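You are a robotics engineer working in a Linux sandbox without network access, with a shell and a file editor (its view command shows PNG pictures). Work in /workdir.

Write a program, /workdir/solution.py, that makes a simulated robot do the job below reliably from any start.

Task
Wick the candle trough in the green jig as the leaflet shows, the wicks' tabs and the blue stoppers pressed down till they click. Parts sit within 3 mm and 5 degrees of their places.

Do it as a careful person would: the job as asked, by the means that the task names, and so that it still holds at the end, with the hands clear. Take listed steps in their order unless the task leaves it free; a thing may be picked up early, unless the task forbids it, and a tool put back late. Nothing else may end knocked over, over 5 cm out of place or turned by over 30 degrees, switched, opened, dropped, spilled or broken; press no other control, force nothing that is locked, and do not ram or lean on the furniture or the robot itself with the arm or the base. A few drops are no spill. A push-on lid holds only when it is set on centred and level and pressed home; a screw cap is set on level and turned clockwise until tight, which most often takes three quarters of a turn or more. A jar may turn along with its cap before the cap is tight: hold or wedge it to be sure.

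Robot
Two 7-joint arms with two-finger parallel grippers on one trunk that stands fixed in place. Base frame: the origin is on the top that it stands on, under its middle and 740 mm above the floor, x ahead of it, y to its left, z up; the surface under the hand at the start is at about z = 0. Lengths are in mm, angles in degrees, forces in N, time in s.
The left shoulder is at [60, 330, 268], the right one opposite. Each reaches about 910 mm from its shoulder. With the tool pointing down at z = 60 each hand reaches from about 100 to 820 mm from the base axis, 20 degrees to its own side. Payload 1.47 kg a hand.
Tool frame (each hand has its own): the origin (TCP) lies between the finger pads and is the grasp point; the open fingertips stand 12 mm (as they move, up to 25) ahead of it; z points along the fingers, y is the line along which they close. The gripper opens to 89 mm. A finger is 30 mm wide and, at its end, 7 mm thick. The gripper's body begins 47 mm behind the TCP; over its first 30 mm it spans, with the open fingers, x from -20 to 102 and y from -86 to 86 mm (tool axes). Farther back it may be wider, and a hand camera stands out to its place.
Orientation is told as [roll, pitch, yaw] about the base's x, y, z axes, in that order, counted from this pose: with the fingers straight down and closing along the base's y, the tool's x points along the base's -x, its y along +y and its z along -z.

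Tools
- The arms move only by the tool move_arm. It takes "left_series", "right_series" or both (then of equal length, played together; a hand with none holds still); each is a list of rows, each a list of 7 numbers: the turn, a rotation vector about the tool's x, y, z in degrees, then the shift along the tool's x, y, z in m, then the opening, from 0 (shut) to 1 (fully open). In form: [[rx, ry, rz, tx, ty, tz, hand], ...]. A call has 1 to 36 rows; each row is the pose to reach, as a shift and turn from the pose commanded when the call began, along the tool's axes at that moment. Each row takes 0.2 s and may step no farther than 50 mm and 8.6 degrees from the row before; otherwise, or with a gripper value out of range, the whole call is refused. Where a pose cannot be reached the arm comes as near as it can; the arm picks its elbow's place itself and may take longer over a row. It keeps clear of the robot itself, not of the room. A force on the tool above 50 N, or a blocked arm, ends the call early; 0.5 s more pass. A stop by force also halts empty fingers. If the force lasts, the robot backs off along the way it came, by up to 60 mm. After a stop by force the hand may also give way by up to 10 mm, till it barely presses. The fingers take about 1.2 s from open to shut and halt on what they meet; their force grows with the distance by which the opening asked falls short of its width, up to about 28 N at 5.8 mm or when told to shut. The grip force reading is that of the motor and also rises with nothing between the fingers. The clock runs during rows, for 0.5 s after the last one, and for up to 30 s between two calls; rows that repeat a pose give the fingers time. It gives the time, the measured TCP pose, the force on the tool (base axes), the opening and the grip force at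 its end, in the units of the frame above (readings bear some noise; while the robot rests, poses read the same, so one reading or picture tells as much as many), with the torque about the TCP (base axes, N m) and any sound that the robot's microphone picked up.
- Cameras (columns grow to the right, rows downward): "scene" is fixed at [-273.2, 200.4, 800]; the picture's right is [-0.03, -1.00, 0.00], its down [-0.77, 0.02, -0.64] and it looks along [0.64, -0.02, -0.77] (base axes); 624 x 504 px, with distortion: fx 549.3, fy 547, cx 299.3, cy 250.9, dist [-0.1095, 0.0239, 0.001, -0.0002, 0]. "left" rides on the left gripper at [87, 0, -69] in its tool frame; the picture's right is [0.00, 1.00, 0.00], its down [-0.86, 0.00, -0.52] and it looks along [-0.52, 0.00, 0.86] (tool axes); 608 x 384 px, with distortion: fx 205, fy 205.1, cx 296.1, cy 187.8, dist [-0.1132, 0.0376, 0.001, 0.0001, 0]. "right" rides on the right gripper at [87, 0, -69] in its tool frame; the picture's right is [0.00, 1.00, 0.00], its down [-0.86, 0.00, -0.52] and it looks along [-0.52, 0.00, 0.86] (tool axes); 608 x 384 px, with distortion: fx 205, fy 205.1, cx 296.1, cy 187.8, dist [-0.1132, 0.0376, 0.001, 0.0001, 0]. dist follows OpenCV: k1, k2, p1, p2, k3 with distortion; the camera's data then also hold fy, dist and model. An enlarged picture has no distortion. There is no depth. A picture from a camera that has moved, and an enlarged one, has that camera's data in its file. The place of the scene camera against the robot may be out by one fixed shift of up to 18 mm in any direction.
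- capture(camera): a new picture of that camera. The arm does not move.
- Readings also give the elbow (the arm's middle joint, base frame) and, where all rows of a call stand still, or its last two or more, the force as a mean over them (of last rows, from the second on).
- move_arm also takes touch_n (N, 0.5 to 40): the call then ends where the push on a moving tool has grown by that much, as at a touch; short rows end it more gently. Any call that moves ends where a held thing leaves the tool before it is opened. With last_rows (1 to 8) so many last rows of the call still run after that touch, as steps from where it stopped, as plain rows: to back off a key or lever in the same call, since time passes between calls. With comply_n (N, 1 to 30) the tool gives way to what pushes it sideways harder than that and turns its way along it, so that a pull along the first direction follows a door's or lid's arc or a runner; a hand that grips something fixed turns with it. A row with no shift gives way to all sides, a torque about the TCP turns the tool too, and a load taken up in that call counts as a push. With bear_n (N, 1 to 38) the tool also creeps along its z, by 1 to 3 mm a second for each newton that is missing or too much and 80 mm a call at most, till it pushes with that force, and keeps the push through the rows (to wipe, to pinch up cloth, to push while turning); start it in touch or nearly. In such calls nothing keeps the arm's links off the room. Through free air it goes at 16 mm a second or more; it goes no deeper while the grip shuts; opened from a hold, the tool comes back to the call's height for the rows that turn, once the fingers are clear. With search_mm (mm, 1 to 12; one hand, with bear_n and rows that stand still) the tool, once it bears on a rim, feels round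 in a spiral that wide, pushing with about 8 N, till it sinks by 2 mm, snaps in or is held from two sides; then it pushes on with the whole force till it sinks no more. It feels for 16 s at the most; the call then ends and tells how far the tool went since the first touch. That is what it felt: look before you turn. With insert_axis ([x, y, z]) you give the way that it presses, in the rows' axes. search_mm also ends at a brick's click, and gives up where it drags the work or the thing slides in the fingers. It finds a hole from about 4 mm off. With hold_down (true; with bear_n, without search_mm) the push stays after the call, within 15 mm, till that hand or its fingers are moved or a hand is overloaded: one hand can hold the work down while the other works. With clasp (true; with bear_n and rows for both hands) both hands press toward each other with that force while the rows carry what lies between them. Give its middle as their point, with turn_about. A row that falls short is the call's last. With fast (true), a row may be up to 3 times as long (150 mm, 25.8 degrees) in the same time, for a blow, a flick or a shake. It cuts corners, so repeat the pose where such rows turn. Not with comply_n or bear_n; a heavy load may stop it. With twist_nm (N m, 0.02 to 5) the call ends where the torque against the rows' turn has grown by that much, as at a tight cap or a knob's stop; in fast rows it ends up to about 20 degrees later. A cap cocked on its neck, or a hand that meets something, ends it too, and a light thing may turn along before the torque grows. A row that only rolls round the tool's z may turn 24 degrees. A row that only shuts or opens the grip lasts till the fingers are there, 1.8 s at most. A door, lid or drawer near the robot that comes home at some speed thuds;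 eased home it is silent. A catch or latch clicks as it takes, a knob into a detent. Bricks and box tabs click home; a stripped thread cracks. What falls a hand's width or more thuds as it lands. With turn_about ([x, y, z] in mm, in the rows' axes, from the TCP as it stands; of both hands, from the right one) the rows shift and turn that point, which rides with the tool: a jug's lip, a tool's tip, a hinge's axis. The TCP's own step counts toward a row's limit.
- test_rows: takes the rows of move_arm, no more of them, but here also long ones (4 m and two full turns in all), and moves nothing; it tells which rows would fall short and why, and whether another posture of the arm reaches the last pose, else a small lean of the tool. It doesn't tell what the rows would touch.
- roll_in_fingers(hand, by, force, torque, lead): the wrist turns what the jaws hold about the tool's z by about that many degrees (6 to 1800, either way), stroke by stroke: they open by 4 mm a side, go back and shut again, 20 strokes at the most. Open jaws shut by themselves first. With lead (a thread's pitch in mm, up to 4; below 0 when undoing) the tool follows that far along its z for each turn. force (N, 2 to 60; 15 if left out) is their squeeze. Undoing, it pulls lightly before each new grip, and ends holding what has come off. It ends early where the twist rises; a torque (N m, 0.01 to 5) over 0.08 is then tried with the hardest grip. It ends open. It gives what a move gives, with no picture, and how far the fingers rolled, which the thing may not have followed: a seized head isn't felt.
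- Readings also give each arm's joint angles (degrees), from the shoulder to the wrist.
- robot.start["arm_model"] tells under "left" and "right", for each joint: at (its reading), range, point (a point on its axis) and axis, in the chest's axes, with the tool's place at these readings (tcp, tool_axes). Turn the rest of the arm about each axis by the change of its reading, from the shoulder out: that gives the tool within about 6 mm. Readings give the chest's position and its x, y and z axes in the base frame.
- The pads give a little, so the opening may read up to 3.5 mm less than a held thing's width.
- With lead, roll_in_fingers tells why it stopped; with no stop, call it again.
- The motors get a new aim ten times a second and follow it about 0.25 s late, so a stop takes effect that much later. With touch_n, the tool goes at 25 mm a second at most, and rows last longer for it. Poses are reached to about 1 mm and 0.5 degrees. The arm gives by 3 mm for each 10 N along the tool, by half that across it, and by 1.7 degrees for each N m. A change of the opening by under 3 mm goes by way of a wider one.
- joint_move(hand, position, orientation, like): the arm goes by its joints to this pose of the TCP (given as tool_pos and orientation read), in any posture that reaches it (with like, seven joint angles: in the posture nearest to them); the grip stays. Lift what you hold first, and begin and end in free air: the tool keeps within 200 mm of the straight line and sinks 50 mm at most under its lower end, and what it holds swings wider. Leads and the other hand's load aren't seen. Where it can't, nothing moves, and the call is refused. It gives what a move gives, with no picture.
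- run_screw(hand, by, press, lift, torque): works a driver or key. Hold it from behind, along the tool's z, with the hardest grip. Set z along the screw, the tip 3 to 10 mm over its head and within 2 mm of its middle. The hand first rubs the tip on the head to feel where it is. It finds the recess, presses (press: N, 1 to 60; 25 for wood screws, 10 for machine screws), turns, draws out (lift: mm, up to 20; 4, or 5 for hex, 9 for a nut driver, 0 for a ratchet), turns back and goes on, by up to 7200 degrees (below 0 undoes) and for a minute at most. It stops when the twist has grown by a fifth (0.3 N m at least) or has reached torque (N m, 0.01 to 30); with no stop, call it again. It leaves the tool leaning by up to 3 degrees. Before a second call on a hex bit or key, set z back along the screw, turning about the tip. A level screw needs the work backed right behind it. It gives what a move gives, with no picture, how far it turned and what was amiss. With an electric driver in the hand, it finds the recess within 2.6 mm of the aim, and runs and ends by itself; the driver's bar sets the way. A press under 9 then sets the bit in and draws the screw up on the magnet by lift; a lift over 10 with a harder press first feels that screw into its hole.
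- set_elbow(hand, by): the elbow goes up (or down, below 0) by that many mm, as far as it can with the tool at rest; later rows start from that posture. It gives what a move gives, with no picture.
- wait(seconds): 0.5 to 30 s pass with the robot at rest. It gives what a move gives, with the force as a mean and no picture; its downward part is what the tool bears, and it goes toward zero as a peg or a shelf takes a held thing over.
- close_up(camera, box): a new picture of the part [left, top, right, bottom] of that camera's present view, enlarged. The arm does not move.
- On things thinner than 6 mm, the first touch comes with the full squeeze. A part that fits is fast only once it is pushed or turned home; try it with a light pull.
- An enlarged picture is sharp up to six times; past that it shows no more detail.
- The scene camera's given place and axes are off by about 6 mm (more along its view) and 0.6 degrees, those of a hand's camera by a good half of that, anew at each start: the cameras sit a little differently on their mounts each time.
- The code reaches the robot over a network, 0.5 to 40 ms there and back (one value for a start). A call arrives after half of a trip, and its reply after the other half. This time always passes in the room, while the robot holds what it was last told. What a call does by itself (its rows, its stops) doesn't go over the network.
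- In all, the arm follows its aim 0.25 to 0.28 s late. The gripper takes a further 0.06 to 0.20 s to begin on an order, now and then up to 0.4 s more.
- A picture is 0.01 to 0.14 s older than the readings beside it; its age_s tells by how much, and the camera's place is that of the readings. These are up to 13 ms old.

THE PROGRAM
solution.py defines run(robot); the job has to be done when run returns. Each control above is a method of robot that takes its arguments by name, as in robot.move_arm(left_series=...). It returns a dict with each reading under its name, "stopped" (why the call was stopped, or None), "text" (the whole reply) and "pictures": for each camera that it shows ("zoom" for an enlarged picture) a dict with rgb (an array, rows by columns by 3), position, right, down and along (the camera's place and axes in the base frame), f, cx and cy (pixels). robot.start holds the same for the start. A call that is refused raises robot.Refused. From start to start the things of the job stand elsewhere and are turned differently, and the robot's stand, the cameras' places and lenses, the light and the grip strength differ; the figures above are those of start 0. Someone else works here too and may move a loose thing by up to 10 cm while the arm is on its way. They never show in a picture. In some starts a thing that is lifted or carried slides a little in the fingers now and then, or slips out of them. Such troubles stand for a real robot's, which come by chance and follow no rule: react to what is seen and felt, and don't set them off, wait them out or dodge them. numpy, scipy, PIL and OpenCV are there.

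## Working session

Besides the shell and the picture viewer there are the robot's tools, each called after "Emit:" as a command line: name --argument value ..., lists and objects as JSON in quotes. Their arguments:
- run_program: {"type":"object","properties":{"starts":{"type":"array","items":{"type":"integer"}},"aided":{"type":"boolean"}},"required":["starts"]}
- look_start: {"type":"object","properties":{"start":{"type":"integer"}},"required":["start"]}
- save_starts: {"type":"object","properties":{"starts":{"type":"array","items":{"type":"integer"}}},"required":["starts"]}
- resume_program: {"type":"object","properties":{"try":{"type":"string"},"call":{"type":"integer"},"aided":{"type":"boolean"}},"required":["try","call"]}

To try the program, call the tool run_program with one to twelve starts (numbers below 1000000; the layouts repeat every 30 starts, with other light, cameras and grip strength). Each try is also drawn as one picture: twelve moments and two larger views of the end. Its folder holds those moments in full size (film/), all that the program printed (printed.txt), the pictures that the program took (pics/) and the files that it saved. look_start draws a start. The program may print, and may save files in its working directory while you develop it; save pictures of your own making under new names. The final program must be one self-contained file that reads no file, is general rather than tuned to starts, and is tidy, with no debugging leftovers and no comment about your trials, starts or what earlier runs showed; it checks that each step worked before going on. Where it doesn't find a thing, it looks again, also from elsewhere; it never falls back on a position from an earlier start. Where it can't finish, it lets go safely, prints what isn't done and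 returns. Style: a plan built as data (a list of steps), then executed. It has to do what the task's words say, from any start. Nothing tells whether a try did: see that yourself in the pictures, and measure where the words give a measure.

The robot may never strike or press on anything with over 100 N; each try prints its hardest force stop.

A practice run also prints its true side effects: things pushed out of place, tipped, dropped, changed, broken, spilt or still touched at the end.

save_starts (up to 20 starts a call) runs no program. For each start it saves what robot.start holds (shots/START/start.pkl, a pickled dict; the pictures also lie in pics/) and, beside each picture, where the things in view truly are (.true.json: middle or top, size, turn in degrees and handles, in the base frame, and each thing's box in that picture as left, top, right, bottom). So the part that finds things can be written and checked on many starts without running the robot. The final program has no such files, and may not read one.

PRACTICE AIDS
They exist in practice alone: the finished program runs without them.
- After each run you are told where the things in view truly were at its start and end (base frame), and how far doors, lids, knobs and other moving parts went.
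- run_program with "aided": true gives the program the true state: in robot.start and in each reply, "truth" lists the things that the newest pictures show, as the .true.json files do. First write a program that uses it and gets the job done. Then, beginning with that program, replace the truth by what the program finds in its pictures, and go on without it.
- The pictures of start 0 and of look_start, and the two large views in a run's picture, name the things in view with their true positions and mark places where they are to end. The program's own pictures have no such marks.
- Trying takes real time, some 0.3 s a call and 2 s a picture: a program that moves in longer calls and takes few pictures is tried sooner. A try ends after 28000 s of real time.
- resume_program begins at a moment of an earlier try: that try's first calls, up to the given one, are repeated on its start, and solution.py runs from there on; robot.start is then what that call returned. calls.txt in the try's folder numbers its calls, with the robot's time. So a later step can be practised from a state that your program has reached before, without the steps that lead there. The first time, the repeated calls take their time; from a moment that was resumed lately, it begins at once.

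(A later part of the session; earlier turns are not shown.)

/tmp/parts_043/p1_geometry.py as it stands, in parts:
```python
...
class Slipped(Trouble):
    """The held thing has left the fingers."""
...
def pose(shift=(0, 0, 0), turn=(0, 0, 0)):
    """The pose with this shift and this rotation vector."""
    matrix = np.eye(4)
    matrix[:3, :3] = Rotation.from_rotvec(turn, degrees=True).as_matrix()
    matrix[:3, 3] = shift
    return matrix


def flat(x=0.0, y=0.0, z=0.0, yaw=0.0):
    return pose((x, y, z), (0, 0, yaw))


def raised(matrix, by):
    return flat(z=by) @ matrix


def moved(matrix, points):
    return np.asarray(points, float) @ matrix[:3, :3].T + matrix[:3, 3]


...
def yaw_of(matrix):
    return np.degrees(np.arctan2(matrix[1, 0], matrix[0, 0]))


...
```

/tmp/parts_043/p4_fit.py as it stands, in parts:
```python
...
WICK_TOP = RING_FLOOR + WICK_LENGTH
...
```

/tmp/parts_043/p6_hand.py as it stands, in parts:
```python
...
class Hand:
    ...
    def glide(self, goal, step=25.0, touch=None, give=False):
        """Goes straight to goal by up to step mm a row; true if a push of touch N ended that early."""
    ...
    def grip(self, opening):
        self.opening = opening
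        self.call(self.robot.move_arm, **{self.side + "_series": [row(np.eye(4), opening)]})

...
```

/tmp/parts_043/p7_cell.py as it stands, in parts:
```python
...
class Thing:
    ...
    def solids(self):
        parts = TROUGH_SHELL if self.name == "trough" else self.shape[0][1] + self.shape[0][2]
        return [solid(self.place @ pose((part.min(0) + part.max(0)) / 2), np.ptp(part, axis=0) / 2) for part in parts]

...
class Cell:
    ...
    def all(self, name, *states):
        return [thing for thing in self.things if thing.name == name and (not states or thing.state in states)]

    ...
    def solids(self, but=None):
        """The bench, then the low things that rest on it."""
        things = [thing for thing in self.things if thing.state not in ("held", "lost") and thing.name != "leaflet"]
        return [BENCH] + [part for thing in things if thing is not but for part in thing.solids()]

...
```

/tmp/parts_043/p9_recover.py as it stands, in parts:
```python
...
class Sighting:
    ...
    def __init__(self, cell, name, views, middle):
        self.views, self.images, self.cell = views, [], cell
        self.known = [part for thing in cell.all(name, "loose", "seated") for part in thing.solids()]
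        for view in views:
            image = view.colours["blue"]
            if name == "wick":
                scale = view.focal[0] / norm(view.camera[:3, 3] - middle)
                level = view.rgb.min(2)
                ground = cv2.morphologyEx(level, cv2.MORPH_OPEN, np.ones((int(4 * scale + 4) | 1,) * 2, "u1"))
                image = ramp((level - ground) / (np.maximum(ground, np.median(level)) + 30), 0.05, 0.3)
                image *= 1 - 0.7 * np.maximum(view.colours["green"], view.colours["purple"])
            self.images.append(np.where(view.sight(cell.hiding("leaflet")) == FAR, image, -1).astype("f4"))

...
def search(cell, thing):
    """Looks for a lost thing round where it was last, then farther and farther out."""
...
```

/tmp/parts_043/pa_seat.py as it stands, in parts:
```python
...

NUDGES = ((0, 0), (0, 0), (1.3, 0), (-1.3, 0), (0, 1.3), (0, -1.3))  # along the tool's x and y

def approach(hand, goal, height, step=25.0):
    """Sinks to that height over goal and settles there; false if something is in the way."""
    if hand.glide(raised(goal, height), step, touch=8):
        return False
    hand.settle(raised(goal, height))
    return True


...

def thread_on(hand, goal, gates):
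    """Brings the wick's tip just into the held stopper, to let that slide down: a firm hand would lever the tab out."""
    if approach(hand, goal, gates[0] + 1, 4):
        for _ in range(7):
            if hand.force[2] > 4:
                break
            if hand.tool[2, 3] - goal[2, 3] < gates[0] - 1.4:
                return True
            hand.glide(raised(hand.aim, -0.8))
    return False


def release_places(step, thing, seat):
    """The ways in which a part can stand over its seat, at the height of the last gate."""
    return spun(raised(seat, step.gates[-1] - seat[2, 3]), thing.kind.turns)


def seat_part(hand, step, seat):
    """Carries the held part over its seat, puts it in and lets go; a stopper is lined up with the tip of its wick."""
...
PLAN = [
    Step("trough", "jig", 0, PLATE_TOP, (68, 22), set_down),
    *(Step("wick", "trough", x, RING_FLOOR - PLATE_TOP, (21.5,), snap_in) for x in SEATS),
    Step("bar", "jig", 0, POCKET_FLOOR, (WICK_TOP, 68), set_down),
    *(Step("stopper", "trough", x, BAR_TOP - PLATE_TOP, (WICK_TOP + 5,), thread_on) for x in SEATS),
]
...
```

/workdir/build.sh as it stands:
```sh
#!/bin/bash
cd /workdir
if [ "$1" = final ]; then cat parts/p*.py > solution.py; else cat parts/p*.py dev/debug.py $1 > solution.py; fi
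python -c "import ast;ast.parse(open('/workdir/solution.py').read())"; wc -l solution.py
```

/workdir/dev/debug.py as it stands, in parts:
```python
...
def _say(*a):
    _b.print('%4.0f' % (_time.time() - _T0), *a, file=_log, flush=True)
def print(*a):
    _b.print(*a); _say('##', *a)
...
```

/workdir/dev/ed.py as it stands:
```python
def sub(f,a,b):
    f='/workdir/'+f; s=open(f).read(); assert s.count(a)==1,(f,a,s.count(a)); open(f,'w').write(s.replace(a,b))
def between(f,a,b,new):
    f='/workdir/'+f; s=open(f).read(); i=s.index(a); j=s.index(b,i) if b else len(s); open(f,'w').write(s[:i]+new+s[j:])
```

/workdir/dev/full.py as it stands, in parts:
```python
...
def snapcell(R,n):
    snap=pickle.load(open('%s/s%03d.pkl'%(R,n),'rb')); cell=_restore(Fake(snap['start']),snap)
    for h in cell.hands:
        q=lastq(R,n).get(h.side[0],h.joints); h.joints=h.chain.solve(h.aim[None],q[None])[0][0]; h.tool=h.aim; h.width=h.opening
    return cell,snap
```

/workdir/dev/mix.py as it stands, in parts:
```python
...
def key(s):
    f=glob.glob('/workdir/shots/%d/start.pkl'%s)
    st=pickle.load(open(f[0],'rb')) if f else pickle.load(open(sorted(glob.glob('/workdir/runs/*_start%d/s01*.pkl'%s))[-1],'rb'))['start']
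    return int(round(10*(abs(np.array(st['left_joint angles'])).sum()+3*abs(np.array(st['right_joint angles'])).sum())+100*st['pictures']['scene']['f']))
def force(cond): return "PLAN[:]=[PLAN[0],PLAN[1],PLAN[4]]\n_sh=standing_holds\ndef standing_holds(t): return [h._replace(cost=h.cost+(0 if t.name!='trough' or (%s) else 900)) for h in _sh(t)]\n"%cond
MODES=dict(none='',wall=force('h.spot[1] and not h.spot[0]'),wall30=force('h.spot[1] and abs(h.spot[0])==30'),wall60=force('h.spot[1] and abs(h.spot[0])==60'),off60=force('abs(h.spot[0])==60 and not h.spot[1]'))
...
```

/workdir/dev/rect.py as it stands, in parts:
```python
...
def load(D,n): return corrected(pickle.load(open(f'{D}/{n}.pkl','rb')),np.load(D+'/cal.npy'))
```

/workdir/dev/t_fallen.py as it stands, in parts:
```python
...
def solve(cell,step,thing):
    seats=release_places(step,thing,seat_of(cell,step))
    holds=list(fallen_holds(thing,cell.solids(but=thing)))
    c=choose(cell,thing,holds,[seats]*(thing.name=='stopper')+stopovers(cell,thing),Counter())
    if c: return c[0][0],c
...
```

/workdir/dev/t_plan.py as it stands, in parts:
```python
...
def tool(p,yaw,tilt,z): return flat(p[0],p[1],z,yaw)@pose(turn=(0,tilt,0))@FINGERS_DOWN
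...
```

View /workdir/v/a.png

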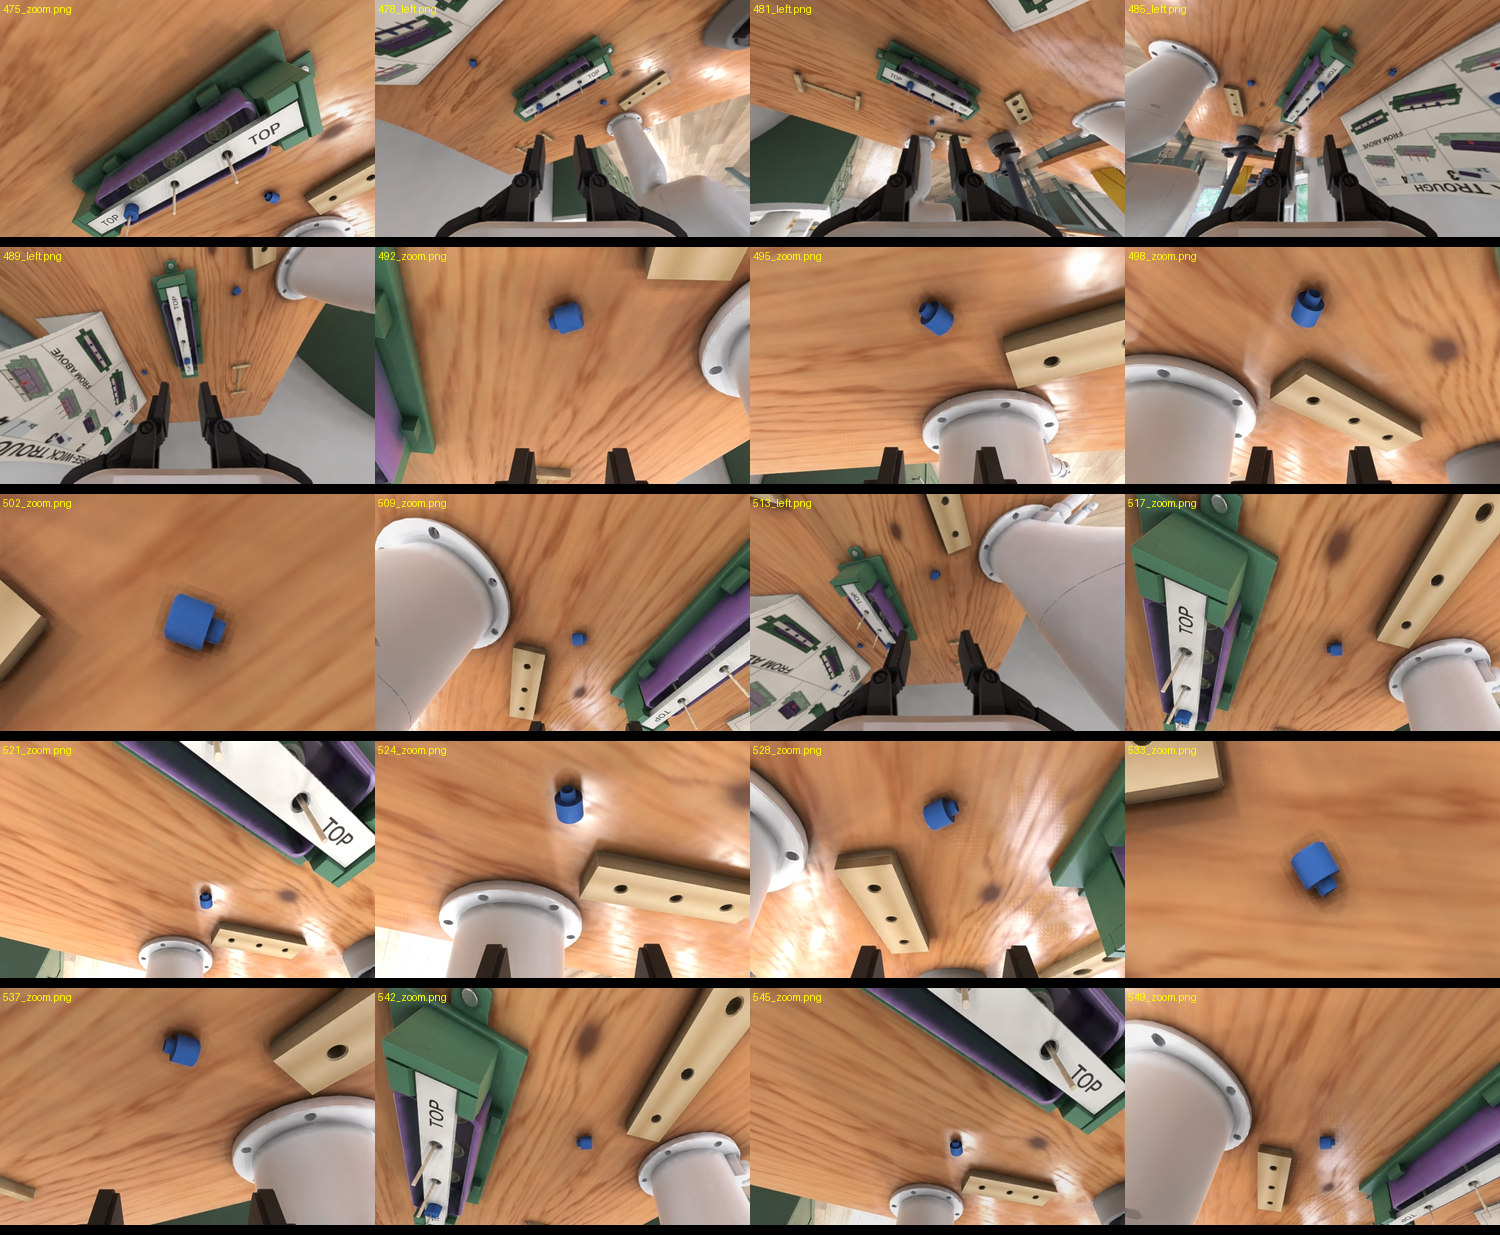

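```bash
cd /workdir; cat parts/p4_fit.py; cat > dev/st_thread.py <<'E'
import glob,re,collections
S=collections.defaultdict(list)
for f in sorted(glob.glob('/workdir/runs/0[34]*_start*/log.txt')):
    run=f.split('/')[-2]
    if int(run[:3])<33: continue
    cur=None
    for l in open(f):
        l=l.replace('np.float64','')
        m=re.search(r"## STEP (\w+) (\w+) \((.*)\) lean",l)
        if m:
            cur=None
            if m[1]=='stopper':
                nums=re.findall(r'\((-?[\d.]+)\)',m[3])
                if nums:
                    cur=dict(run=run,tips=0,miss=0,d=[]); S[(m[2],float(nums[0])+0)].append(cur)
        elif cur:
            if re.search(r'fit\d+ tip',l): cur['tips']+=1; cur['d'].append(l.split('tip')[1].strip()[:6]+l.split(' d ')[1].strip())
            if 'not in its place' in l or 'does not go' in l: cur['miss']+=1
for k in sorted(S):
    v=[c for c in S[k] if c['tips']]
    print(k,len(v),collections.Counter(c['tips'] for c in v),'miss',[c['run'] for c in v if c['miss']], 'multi',[c['run'] for c in v if c['tips']>1])
E
python dev/st_thread.py
```

```text
# ---------------------------------------------------------------- fine fit of outlines

def rounded(length, width, radius, z):
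    """The outline of a rectangle with round corners."""
    arc = ring(radius, z)[1::2]
    return arc + np.sign(arc) * (length / 2 - radius, width / 2 - radius, 0)


def turned_part(*profile, x=0.0):
    """The hull of a round part, from pairs of radius and height."""
    return np.vstack([ring(radius, z, x) for radius, z in profile])


SEATS = (-55, 0, 55)  # where the rings, the wicks and the bar's holes lie along the jig
SLOTS = (-45, 0, 45)  # where the parts stand along their holders
PLATE_TOP, RING_FLOOR, POCKET_FLOOR, BAR_TOP, WICK_LENGTH = 12.0, 17.0, 58.0, 66.0, 90.0
WICK_TOP = RING_FLOOR + WICK_LENGTH
POSTS = [box((side * 92, side * 125.5), (-24, 24), (12, 68)) for side in (-1, 1)]
GUIDES = [box((a * 52, a * 72), (b * 28.5, b * 40), (12, 22)) for a in (-1, 1) for b in (-1, 1)]
EARS = [box((side * 128, side * 152), (-14, 14), (0, 9)) for side in (-1, 1)]
TROUGH_SHELL = [box((-90, 90), (-28, 28), (0, 5)), *(box((-90, 90), (y, y + 4), (0, 46)) for y in (-28, 24)),
                *(box((x, x + 4), (-28, 28), (0, 46)) for x in (-90, 86))]
TAB, STEM = turned_part((9.55, 0), (9.55, 1)), turned_part((1.25, 9), (1.25, WICK_LENGTH))
STOPPER = turned_part((7.5, 0), (7.5, 12), (6.5, 13))
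SPIGOT = turned_part((3.2, -5), (3.8, 0))

# A shape is a list of layers (colour, convex parts, parts that hide them), with its origin in the middle of its foot.
# The colour None stands for any edge, a leading minus for a hole in that colour.
SHAPES = {
    "jig": [("green", [box((-129.5, 129.5), (-44.5, 44.5), (0, 11.7)), *POSTS], GUIDES + EARS)],
    "trough": [("purple", [np.vstack([rounded(178, 54, 7, 0), rounded(180, 56, 8, 1.5),
                                      rounded(180, 56, 8, 44.5), rounded(178, 54, 7, 46)])], [])],
    "bar": [("pale", [box((-115, 115), (-11, 11), (0, 8))], []), ("-pale", [ring(4.3, 7.5, x) for x in SEATS], [])],
    "wick": [(None, [TAB], [STEM]), ("bright", [STEM], [])],
    "tip": [(None, [turned_part((1.25, -9), (1.25, 0))], [turned_part((1.25, -30), (1.25, -8))]),
            ("bright", [ring(1.25, 0)], [])],
    "stopper": [("blue", [STOPPER, SPIGOT], [])],
    "wick holder": [("tan", [box((-70, 70), (-24, 24), (0, 14))], [])],
    "pockets": [("-tan", [ring(10.2, 14, x) for x in SLOTS], [])],
    "stopper holder": [("tan", [box((-70, 70), (-20, 20), (0, 14))], [])],
    "leaflet": [("pale", [np.vstack([box((-210, 210), (-96, 96), (0,)), box((-210, 210), (52,), (265,))])], [])],
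}


def bodies(name, place):
    """The convex parts of a thing where it stands."""
    return [moved(place, part) for part in SHAPES[name][0][1] + SHAPES[name][0][2]]


def outline(view, place, layer, sight):
    """Points on the visible outline of a layer, in its own frame, with their outward normals in the picture."""
    colour, parts, blockers = layer
    points, ahead = [], []
    for part in parts:
        local = moved(inv(view.camera) @ place, part)
        rays = (local[:, :2] / np.maximum(local[:, 2:], 5)).astype("f4")
        corners = part[cv2.convexHull(rays, returnPoints=False)[:, 0]]
        steps = np.roll(corners, -1, 0) - corners
        lengths = norm(steps, axis=1)
        marks = np.linspace(0, lengths.sum(), 602)[1:-1]
        edge = np.searchsorted(np.cumsum(lengths), marks)
        tangents = steps[edge] / lengths[edge, None]
        points.append(corners[edge] + (marks - np.cumsum(lengths)[edge] + lengths[edge])[:, None] * tangents)
        ahead.append(points[-1] + lengths.sum() / 601 * tangents)
    points = np.vstack(points)
    pixels, depth = view.project(moved(place, points))
    steps = view.project(moved(place, np.vstack(ahead)))[0] - pixels
    lengths = norm(steps, axis=1) + 1e-9
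    normals = steps[:, ::-1] * (1, -1) / lengths[:, None]
    ranges = norm(moved(place, points) - view.camera[:3, 3], axis=1)
    free = depth > 5
    for side in (-3, 3):
        free &= sample(sight, (pixels + side * normals)[None])[0] > ranges
    if len(parts + blockers) > 1:
        own = view.cover([moved(place, part) for part in parts + blockers])
        free &= sample(own, (pixels + 3 * normals)[None])[0] > 0.8 * FAR
    run = np.cumsum(lengths * free)
    keep = np.diff(run // np.clip(run[-1] / 200, 2, 7), prepend=0) > 0
    return points[keep], normals[keep] * (-1 if colour and colour[0] == "-" else 1)


def edge_strength(view, colour, pixels, normals):
    """How much the picture looks like a layer's edge at pixels (n, k, 2) with normals (n, 2), from 0 to 1."""
    normals = normals[:, None]
    inner, outer = (sample(view.rgb, pixels + by * normals) for by in (-0.8, 0.8))
    change = inner[..., 2] - outer[..., 2] if colour == "bright" else abs(inner - outer).mean(2)
    contrast = np.maximum(change, 0) / (inner.mean(2) + outer.mean(2) + 40)
    strength = contrast / (contrast + 0.04) * (np.minimum(inner.max(2), outer.max(2)) > 0)
    if colour in (None, "bright"):
        return strength
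    inner, outer, beyond = (sample(view.colours[colour.lstrip("-")], pixels + by * normals) for by in (-2.5, 2.5, 6))
    return strength * ramp(inner - np.maximum(outer, beyond * (colour[0] != "-")), -0.05, 0.6)


def find_edges(view, place, shape, sight, reach, jointly):
    """Outline points, their normals, the pixels of the edges found within reach (mm) and the strength of those."""
    layers = [(layer[0], *outline(view, place, layer, sight)) for layer in shape]
    layers = [(colour, points, normals, view.project(moved(place, points))[0])
              for colour, points, normals in layers if len(points)]
    if not layers:
        return np.zeros((0, 3)), np.zeros((0, 2)), np.zeros((0, 2)), np.zeros(0)
    points, normals, pixels = (np.vstack([layer[i] for layer in layers]) for i in (1, 2, 3))
    span = max(2.5, reach * view.focal[0] / np.median(view.project(moved(place, points))[1]))
    if jointly:
        steps = np.linspace(-span, span, min(61, int(span * 1.3) | 1))
        shifts = np.dstack(np.meshgrid(steps, steps)).reshape(1, -1, 2)
        total = sum(edge_strength(view, colour, at[:, None] + shifts, out).sum(0) for colour, _, out, at in layers)
        best = (total * (1 - 0.1 * norm(shifts[0], axis=1) / span)).argmax()
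        return points, normals, pixels + shifts[0, best], np.full(len(points), 0.5)
    steps = np.arange(-span, span + 0.1, 0.25 if span < 12 else 0.5)
    strength = np.vstack([edge_strength(view, colour, at[:, None] + steps[:, None] * out[:, None], out)
                          for colour, _, out, at in layers])
    peak = (strength * (1 - 0.25 * abs(steps) / span)).argmax(1)
    height = strength[np.arange(len(peak)), peak]
    mass = np.maximum(strength - 0.75 * height[:, None], 0) * (abs(steps - steps[peak, None]) < 2) + 1e-9
    offset = mass @ steps / mass.sum(1)
    return points, normals, pixels + offset[:, None] * normals, height


FLAT = (20, 20, 0, 0, 0, 10)  # how far a thing that lies flat may be from a guess: shifts, then turns
ROUND = (20, 20, 0, 0, 0, 0)
CAMERA_PLAY = (4, 4, 5, 0.5, 0.5, 0.5)
BLOOM = 0.15  # how much larger or smaller than it is a thing may look


def fit(shape, guess, views, play=FLAT, reach=12.0, hiding=(), pivot=None, calibrate=False):
    """The pose at which a shape's outline matches the views, and the share of the outline that was seen to match.

    play is about the axes of pivot. With calibrate, how the views' camera sits is fitted as well.
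    """
    pivot = guess if pivot is None else pivot
    spread = np.r_[play, CAMERA_PLAY if calibrate else np.zeros(6), BLOOM]
    free = np.nonzero(spread)[0]
    sights = [view.sight(hiding) for view in views]

    def unpack(values):
        values = values * spread
        return pivot @ pose(values[:3], values[3:6]) @ inv(pivot) @ guess, pose(values[6:9], values[9:12])

    def misfit(values):
        place, fix = unpack(values)
        errors = []
        for view, (points, normals, found, _) in zip(views, edges):
            pixels, depth = view.project(moved(place, points), view.mount @ fix if calibrate else None)
            errors.append(((pixels - found) * normals).sum(1) + values[12] * BLOOM * view.focal[0] / depth)
        return np.concatenate(errors)

    values = np.zeros(13)
    for stage, span in enumerate([reach, *(s for s in (8, 5, 3, 2) if s < reach), 1.2, 0.8, 0.6]):
        estimate = unpack(values)[0]
        edges = [find_edges(view, estimate, shape, sight, span, stage == 0) for view, sight in zip(views, sights)]
        strength = np.concatenate([edge[3] for edge in edges])
        if len(strength) < 12:
            return guess, 0.0
        for _ in range(4):
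            errors = misfit(values)
            slopes = np.column_stack([(misfit(values + 1e-3 * np.eye(13)[i]) - errors) / 1e-3 for i in free])
            scale = max(0.7, 1.5 * np.median(abs(errors[strength >= min(0.15, strength.max())])))
            weights = ramp(strength, 0.08, 0.45) / (1 + (errors / scale) ** 2) / (3 * scale ** 2)
            values[free] -= np.linalg.solve(slopes.T @ (weights[:, None] * slopes) + np.eye(len(free)),
                                            slopes.T @ (weights * errors) + values[free])
        if calibrate:
            views[0].eye.fix = unpack(values)[1]
    return unpack(values)[0], float(np.mean((strength > 0.2) & (abs(misfit(values)) < 1.5)))


def ends_match(view, place, layer):
    """The share of a long part's visible ends at which its colour stops; its sides would match further along too."""
    points, normals = outline(view, place, layer, view.sight(()))
    ends = abs(points[:, 0]) > layer[1][0][:, 0].max() - 2
    if not ends.any():
        return 1.0
    pixels, depth = view.project(moved(place, points[ends]))
    steps = 7 * view.focal[0] / depth[:, None] * normals[ends]
    inner, outer = sample(view.colours[layer[0]], np.array([pixels - steps, pixels + steps]), 0.5)
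    return ((inner - outer > 0.25).sum() + 2) / (ends.sum() + 2)
('fallen', -10.0) 0 Counter() miss [] multi []
('fallen', -9.0) 4 Counter({4: 2, 1: 2}) miss ['042_start95', '042_start98'] multi ['033_start42', '033_start47']
('fallen', -8.0) 1 Counter({4: 1}) miss [] multi ['033_start41']
('fallen', -7.0) 8 Counter({1: 5, 4: 3}) miss [] multi ['033_start31', '033_start34', '033_start48']
('fallen', -6.0) 4 Counter({1: 2, 4: 1, 3: 1}) miss [] multi ['033_start46', '042_start67']
('fallen', -5.0) 0 Counter() miss [] multi []
('fallen', -3.0) 0 Counter() miss [] multi []
('fallen', -2.0) 0 Counter() miss [] multi []
('fallen', 0.0) 0 Counter() miss [] multi []
('fallen', 2.0) 0 Counter() miss [] multi []
('fallen', 3.0) 0 Counter() miss [] multi []
('fallen', 5.0) 0 Counter() miss [] multi []
('fallen', 7.0) 11 Counter({1: 10, 4: 1}) miss [] multi ['036_start73']
('fallen', 8.0) 2 Counter({4: 1, 1: 1}) miss [] multi ['033_start35']
('fallen', 9.0) 9 Counter({1: 7, 4: 2}) miss [] multi ['033_start45', '036_start109']
('fallen', 10.0) 0 Counter() miss [] multi []
('loose', -5.0) 8 Counter({1: 5, 4: 2, 2: 1}) miss [] multi ['033_start32', '033_start37', '045_start57']
('loose', -3.0) 65 Counter({1: 54, 4: 11}) miss ['043_start107'] multi ['036_start67', '036_start68', '036_start78', '039_start215', '039_start224', '040_start212', '040_start214', '040_start217', '040_start227', '040_start241', '040_start247']
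('loose', 0.0) 139 Counter({1: 123, 4: 15, 2: 1}) miss ['043_start103', '043_start104', '043_start105', '043_start106', '043_start91'] multi ['033_start46', '036_start66', '036_start71', '038_start102', '038_start43', '038_start77', '039_start210', '039_start213', '039_start216', '039_start221', '039_start223', '039_start225', '039_start226', '040_start222', '040_start226', '040_start253']
('loose', 3.0) 30 Counter({1: 24, 4: 6}) miss [] multi ['036_start61', '039_start219', '039_start228', '039_start229', '040_start211', '040_start258']
```

```bash
cd /workdir; cat > /tmp/e1.py <<'E'
exec(open('/workdir/dev/ed.py').read())
sub('parts/p9_recover.py','''for thing in cell.all(name, "loose", "seated") for part in thing.solids()]''','''for thing in cell.all(name, "loose", "fallen", "seated") for part in thing.solids()]''')
between('parts/pa_seat.py','def thread_on','def release_places','''def thread_on(hand, goal, gates):
    """Brings the wick's tip just into the held stopper, to let that slide down: a firm hand would lever the tab out.

    After a mishap it goes on past the spigot, since the tip might merely be beside that.
    """
    depth = gates[1 if hand.load.mishaps else 0] - 1.4
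    if approach(hand, goal, gates[0] + 1, 4):
        for _ in range(14):
            if hand.force[2] > 4:
                break
            if hand.tool[2, 3] - goal[2, 3] < depth:
                return True
            hand.glide(raised(hand.aim, -0.8))
    hand.load.mishaps += 1
    return False


''')
sub('parts/pa_seat.py','(WICK_TOP + 5,), thread_on)','(WICK_TOP + 5, WICK_TOP), thread_on)')
sub('parts/pa_seat.py','''NUDGES = ((0, 0), (0, 0), (1.3, 0), (-1.3, 0), (0, 1.3), (0, -1.3))  # along the tool's x and y''','''NUDGES = ((0, 0), (0, 0), (1.3, 0), (-1.3, 0), (0, 1.3), (0, -1.3), (2.6, 0), (-2.6, 0))  # along the tool's x and y''')
E
cat dev/ed.py; python /tmp/e1.py; sed -n 40,62p parts/pa_seat.py; awk 'length>120' parts/*.py; cat dev/mix.py; ls dev; cat dev/inj_miss.py dev/inj_small.py 2>/dev/null
```

```text
def sub(f,a,b):
    f='/workdir/'+f; s=open(f).read(); assert s.count(a)==1,(f,a,s.count(a)); open(f,'w').write(s.replace(a,b))
def between(f,a,b,new):
    f='/workdir/'+f; s=open(f).read(); i=s.index(a); j=s.index(b,i) if b else len(s); open(f,'w').write(s[:i]+new+s[j:])
def snap_in(hand, goal, gates):
    """Presses the held wick's tab into its ring; false if it does not click."""
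    before = len(hand.cell.sounds)
    if approach(hand, goal, gates[0] + 2):
        press(hand, goal, 10, 1.5)
    return "snap" in hand.cell.sounds[before:]


def thread_on(hand, goal, gates):
    """Brings the wick's tip just into the held stopper, to let that slide down: a firm hand would lever the tab out.

    After a mishap it goes on past the spigot, since the tip might merely be beside that.
    """
    depth = gates[1 if hand.load.mishaps else 0] - 1.4
    if approach(hand, goal, gates[0] + 1, 4):
        for _ in range(14):
            if hand.force[2] > 4:
                break
            if hand.tool[2, 3] - goal[2, 3] < depth:
                return True
            hand.glide(raised(hand.aim, -0.8))
    hand.load.mishaps += 1
    return False
"""mix.py start=mode ... : builds a debug solution that picks its injector by the start"""
import sys,pickle,glob,subprocess,numpy as np
def key(s):
    f=glob.glob('/workdir/shots/%d/start.pkl'%s)
    st=pickle.load(open(f[0],'rb')) if f else pickle.load(open(sorted(glob.glob('/workdir/runs/*_start%d/s01*.pkl'%s))[-1],'rb'))['start']
    return int(round(10*(abs(np.array(st['left_joint angles'])).sum()+3*abs(np.array(st['right_joint angles'])).sum())+100*st['pictures']['scene']['f']))
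def force(cond): return "PLAN[:]=[PLAN[0],PLAN[1],PLAN[4]]\n_sh=standing_holds\ndef standing_holds(t): return [h._replace(cost=h.cost+(0 if t.name!='trough' or (%s) else 900)) for h in _sh(t)]\n"%cond
MODES=dict(none='',wall=force('h.spot[1] and not h.spot[0]'),wall30=force('h.spot[1] and abs(h.spot[0])==30'),wall60=force('h.spot[1] and abs(h.spot[0])==60'),off60=force('abs(h.spot[0])==60 and not h.spot[1]'))
for k in range(1,9):
    MODES['small%d'%k]='SEED=%d\n'%k+open('/workdir/dev/inject.py').read(); MODES['long%d'%k]='SEED=%d\n'%k+open('/workdir/dev/inject2.py').read()
for k in range(1,9): MODES['miss%d'%k]='SEED=%d\n'%k+open('/workdir/dev/inject3.py').read()
T={key(int(a.split('=')[0])):MODES[a.split('=')[1]] for a in sys.argv[1:]}
assert len(T)==len(sys.argv)-1
open('/tmp/inj.py','w').write('''
_MODES=%r
_run2=run
def run(robot):
    st=robot.start; k=10*(abs(np.array(st['left_joint angles'])).sum()+3*abs(np.array(st['right_joint angles'])).sum())+100*st['pictures']['scene']['f']
    best=min(_MODES,key=lambda m:abs(m-k))
    if abs(best-k)<30: exec(_MODES[best],globals())
    _say('## mode',abs(best-k),_MODES[best][:40].replace(chr(10),' '))
    _run2(robot)
'''%T)
subprocess.run(['/workdir/build.sh','/tmp/inj.py']); print(sorted(T))
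base.py
cam.py
coarse.pkl
conv.py
data.py
debug.py
drop.py
e1.py
e2.py
e3.py
e4.py
e5.py
e6.py
e7.py
ed.py
full.py
inject.py
inject2.py
inject3.py
kin.py
lab.py
lg.sh
lib.py
m1.py
m2.py
m3.py
mini.py
mix.py
ov.py
perview.py
rect.py
resume.py
st_thread.py
t_cast.py
t_cost.py
t_ends.py
t_fallen.py
t_fit.py
t_kin.py
t_moved.py
t_ov.py
t_plan.py
t_rob.py
t_search.py
t_stray.py
t_survey.py
top.py
woodcal.py
```

```bash
cd /workdir; cat > /tmp/t27.py <<'E'
exec(open('/workdir/dev/t_fallen.py').read().split("if __name__")[0])
cell,snap=snapcell('/workdir/runs/045_start27',468)
step=PLAN[-1]; thing=cell.all('stopper','loose')[0]
for xy in((544,187),(182,245)):
  for a in range(0,360,60):
    thing.place,thing.state,thing.holder=flat(*xy,7.5,a)@pose(turn=(0,90,0))@flat(z=-4),'fallen',None
    t0=time.time(); r=solve(cell,step,thing); print(xy,a,r and (r[0],r[1][1].side,np.array(r[1][0][2:])),'%.0fs'%(time.time()-t0),flush=True)
E
python /tmp/t27.py
```

```text
(544, 187) 0 (1, 'right', array([10., -0., -0., -1.])) 3s
(544, 187) 60 (0, 'left', array([ 7., -0., -7.,  2.])) 2s
(544, 187) 120 (0, 'left', array([ 7., -0., -7.,  2.])) 2s
(544, 187) 180 (0, 'right', array([ 7., -0., -7.,  2.])) 2s
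(544, 187) 240 (1, 'right', array([ -0., -10.,  -0.,   1.])) 4s
(544, 187) 300 (1, 'left', array([10.,  0.,  3.,  1.])) 6s
(182, 245) 0 (0, 'right', array([-7.,  0., -7.,  2.])) 2s
(182, 245) 60 (0, 'left', array([ 7., -0., -7.,  2.])) 2s
(182, 245) 120 (1, 'right', array([ 0., 10., -0.,  1.])) 5s
(182, 245) 180 (1, 'right', array([ -0., -10.,  -0.,   1.])) 3s
(182, 245) 240 (0, 'left', array([ 7., -0., -7.,  2.])) 2s
(182, 245) 300 (0, 'right', array([-9., -0., -5.,  1.])) 2s
```

```bash
cd /workdir; cat dev/inject.py dev/inject2.py dev/inject3.py; ls shots | tr '\n' ' '
```

```text
_pick = pick; _DROP = {}
def pick(cell, hand, thing, hold):
    _pick(cell, hand, thing, hold)
    if not _DROP:
        _DROP['r'] = r = np.random.default_rng(int(abs(cell.hands[0].chain.home).sum() * 10) + SEED)
        _DROP.update(wick=r.integers(3), stopper=r.integers(3))
    r = _DROP['r']
    if thing.name in _DROP:
        _DROP[thing.name] -= 1
        if _DROP[thing.name] == -1:
            p = hand.aim[:3, 3]
            hand.glide(flat(*r.uniform(-7, 7, 2), -r.uniform(10, 45)) @ pose(p, r.uniform(-6, 6, 3)) @ pose(-p) @ hand.aim)
            hand.load, thing.state, thing.place = None, 'lost', hand.tool @ thing.in_hand
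            hand.grip(thing.kind.opening)
            raise Slipped('DROPPED ' + thing.name)
PLAN[:] = [PLAN[0], PLAN[4]]
_lift = lift; _DROP = {}
def lift(hand):
    _lift(hand); thing = hand.load
    if not _DROP:
        _DROP['r'] = np.random.default_rng(int(abs(hand.cell.hands[0].chain.home).sum() * 10) + SEED)
        _DROP.update(trough=2, bar=3)
    r = _DROP['r']
    if _DROP[thing.name] > 0:
        _DROP[thing.name] -= 1
        p = hand.aim[:3, 3]
        hand.glide(flat(*r.uniform(-7, 7, 2), -r.uniform(0, 25)) @ pose(p, r.uniform(-9, 9, 3)) @ pose(-p) @ hand.aim)
        hand.load, thing.state, thing.place = None, 'lost', hand.tool @ thing.in_hand
        hand.grip(thing.kind.width + 3)
        raise Slipped('DROPPED ' + thing.name)
_search = search
def search(cell, thing):
    n = [0]; global look_round
    keep = look_round
    def limited(*a):
        n[0] += 1
        if n[0] > 2: raise Hopeless('search limit')
        return keep(*a)
    look_round = limited
    try: _search(cell, thing)
    finally: look_round = keep
    print('found', thing.name, _show(thing.place))
# the stopper is let go beside its wick once, and one is dropped at its holder
_thread = thread_on; _K = {}
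def _miss(hand, goal, gates):
    if not _K:
        _K['r'] = r = np.random.default_rng(SEED); _K['n'] = r.integers(3)
    _K['n'] -= 1
    if _K['n'] == -1:
        a = _K['r'].uniform(0, 6.3); goal = flat(6 * np.cos(a), 6 * np.sin(a)) @ goal; print('MISSING')
    return _thread(hand, goal, gates)
PLAN[:] = [s._replace(insert=_miss) if s.part == 'stopper' else s for s in PLAN]
0 1 101 102 103 104 105 106 107 108 109 11 12 120 121 13 14 15 16 17 18 19 2 3 4 5 6 60 61 62 64 65 66 67 68 69 7 71 72 73 74 75 76 77 78 79 8 9 90 91 92 93 94 95 96 97 98 99 
```

```bash
cd /workdir; cat > dev/inject4.py <<'E'
# every stopper is aimed with a steady error
_thread = thread_on; _K = {}
def _bias(hand, goal, gates):
    t = hand.load
    if id(t) not in _K:
        r = np.random.default_rng(SEED * 10 + len(_K)); _K[id(t)] = np.array([r.choice([-1, 1]) * r.uniform(1.8, 3.0), r.uniform(-.5, .5), 0])
    off = moved(flat(yaw=yaw_of(goal)), _K[id(t)])
    ok = _thread(hand, flat(*off) @ goal, gates); _say('## thread', _K[id(t)], t.mishaps, ok)
    return ok
PLAN[:] = [s._replace(insert=_bias) if s.part == 'stopper' else s for s in PLAN]
E
cat > dev/inject5.py <<'E'
# the first two wicks and the first two stoppers that are lifted are dropped
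_pick = pick; _DROP = {}
def pick(cell, hand, thing, hold):
    _pick(cell, hand, thing, hold)
    if not _DROP:
        _DROP['r'] = np.random.default_rng(int(abs(cell.hands[0].chain.home).sum() * 10) + SEED)
        _DROP.update(wick=2, stopper=2)
    r = _DROP['r']
    if _DROP.get(thing.name, 0) > 0:
        _DROP[thing.name] -= 1
        p = hand.aim[:3, 3]
        hand.glide(flat(*r.uniform(-12, 12, 2), -r.uniform(10, 45)) @ pose(p, r.uniform(-6, 6, 3)) @ pose(-p) @ hand.aim)
        hand.load, thing.state, thing.place = None, 'lost', hand.tool @ thing.in_hand
        hand.grip(thing.kind.opening)
        raise Slipped('DROPPED ' + thing.name)
E
python - <<'E'
s=open('/workdir/dev/mix.py').read()
s=s.replace("T={key(","for k in range(1,9):\n    MODES['bias%d'%k]='SEED=%d\\n'%k+open('/workdir/dev/inject4.py').read(); MODES['two%d'%k]='SEED=%d\\n'%k+open('/workdir/dev/inject5.py').read()\nT={key(",1)
open('/workdir/dev/mix.py','w').write(s)
E
python dev/mix.py 60=bias1 61=bias2 62=bias3 64=bias4 65=two1 66=two2 68=two3 69=two4 71=two5 75=two6 76=two7 27=two8; rm -rf runs/0[0-2]*_start*; du -sh runs
```

```text
1842 solution.py
[61084, 66885, 68200, 68718, 72546, 73302, 75905, 77885, 78151, 78480, 80588, 81245]
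12G	runs
```

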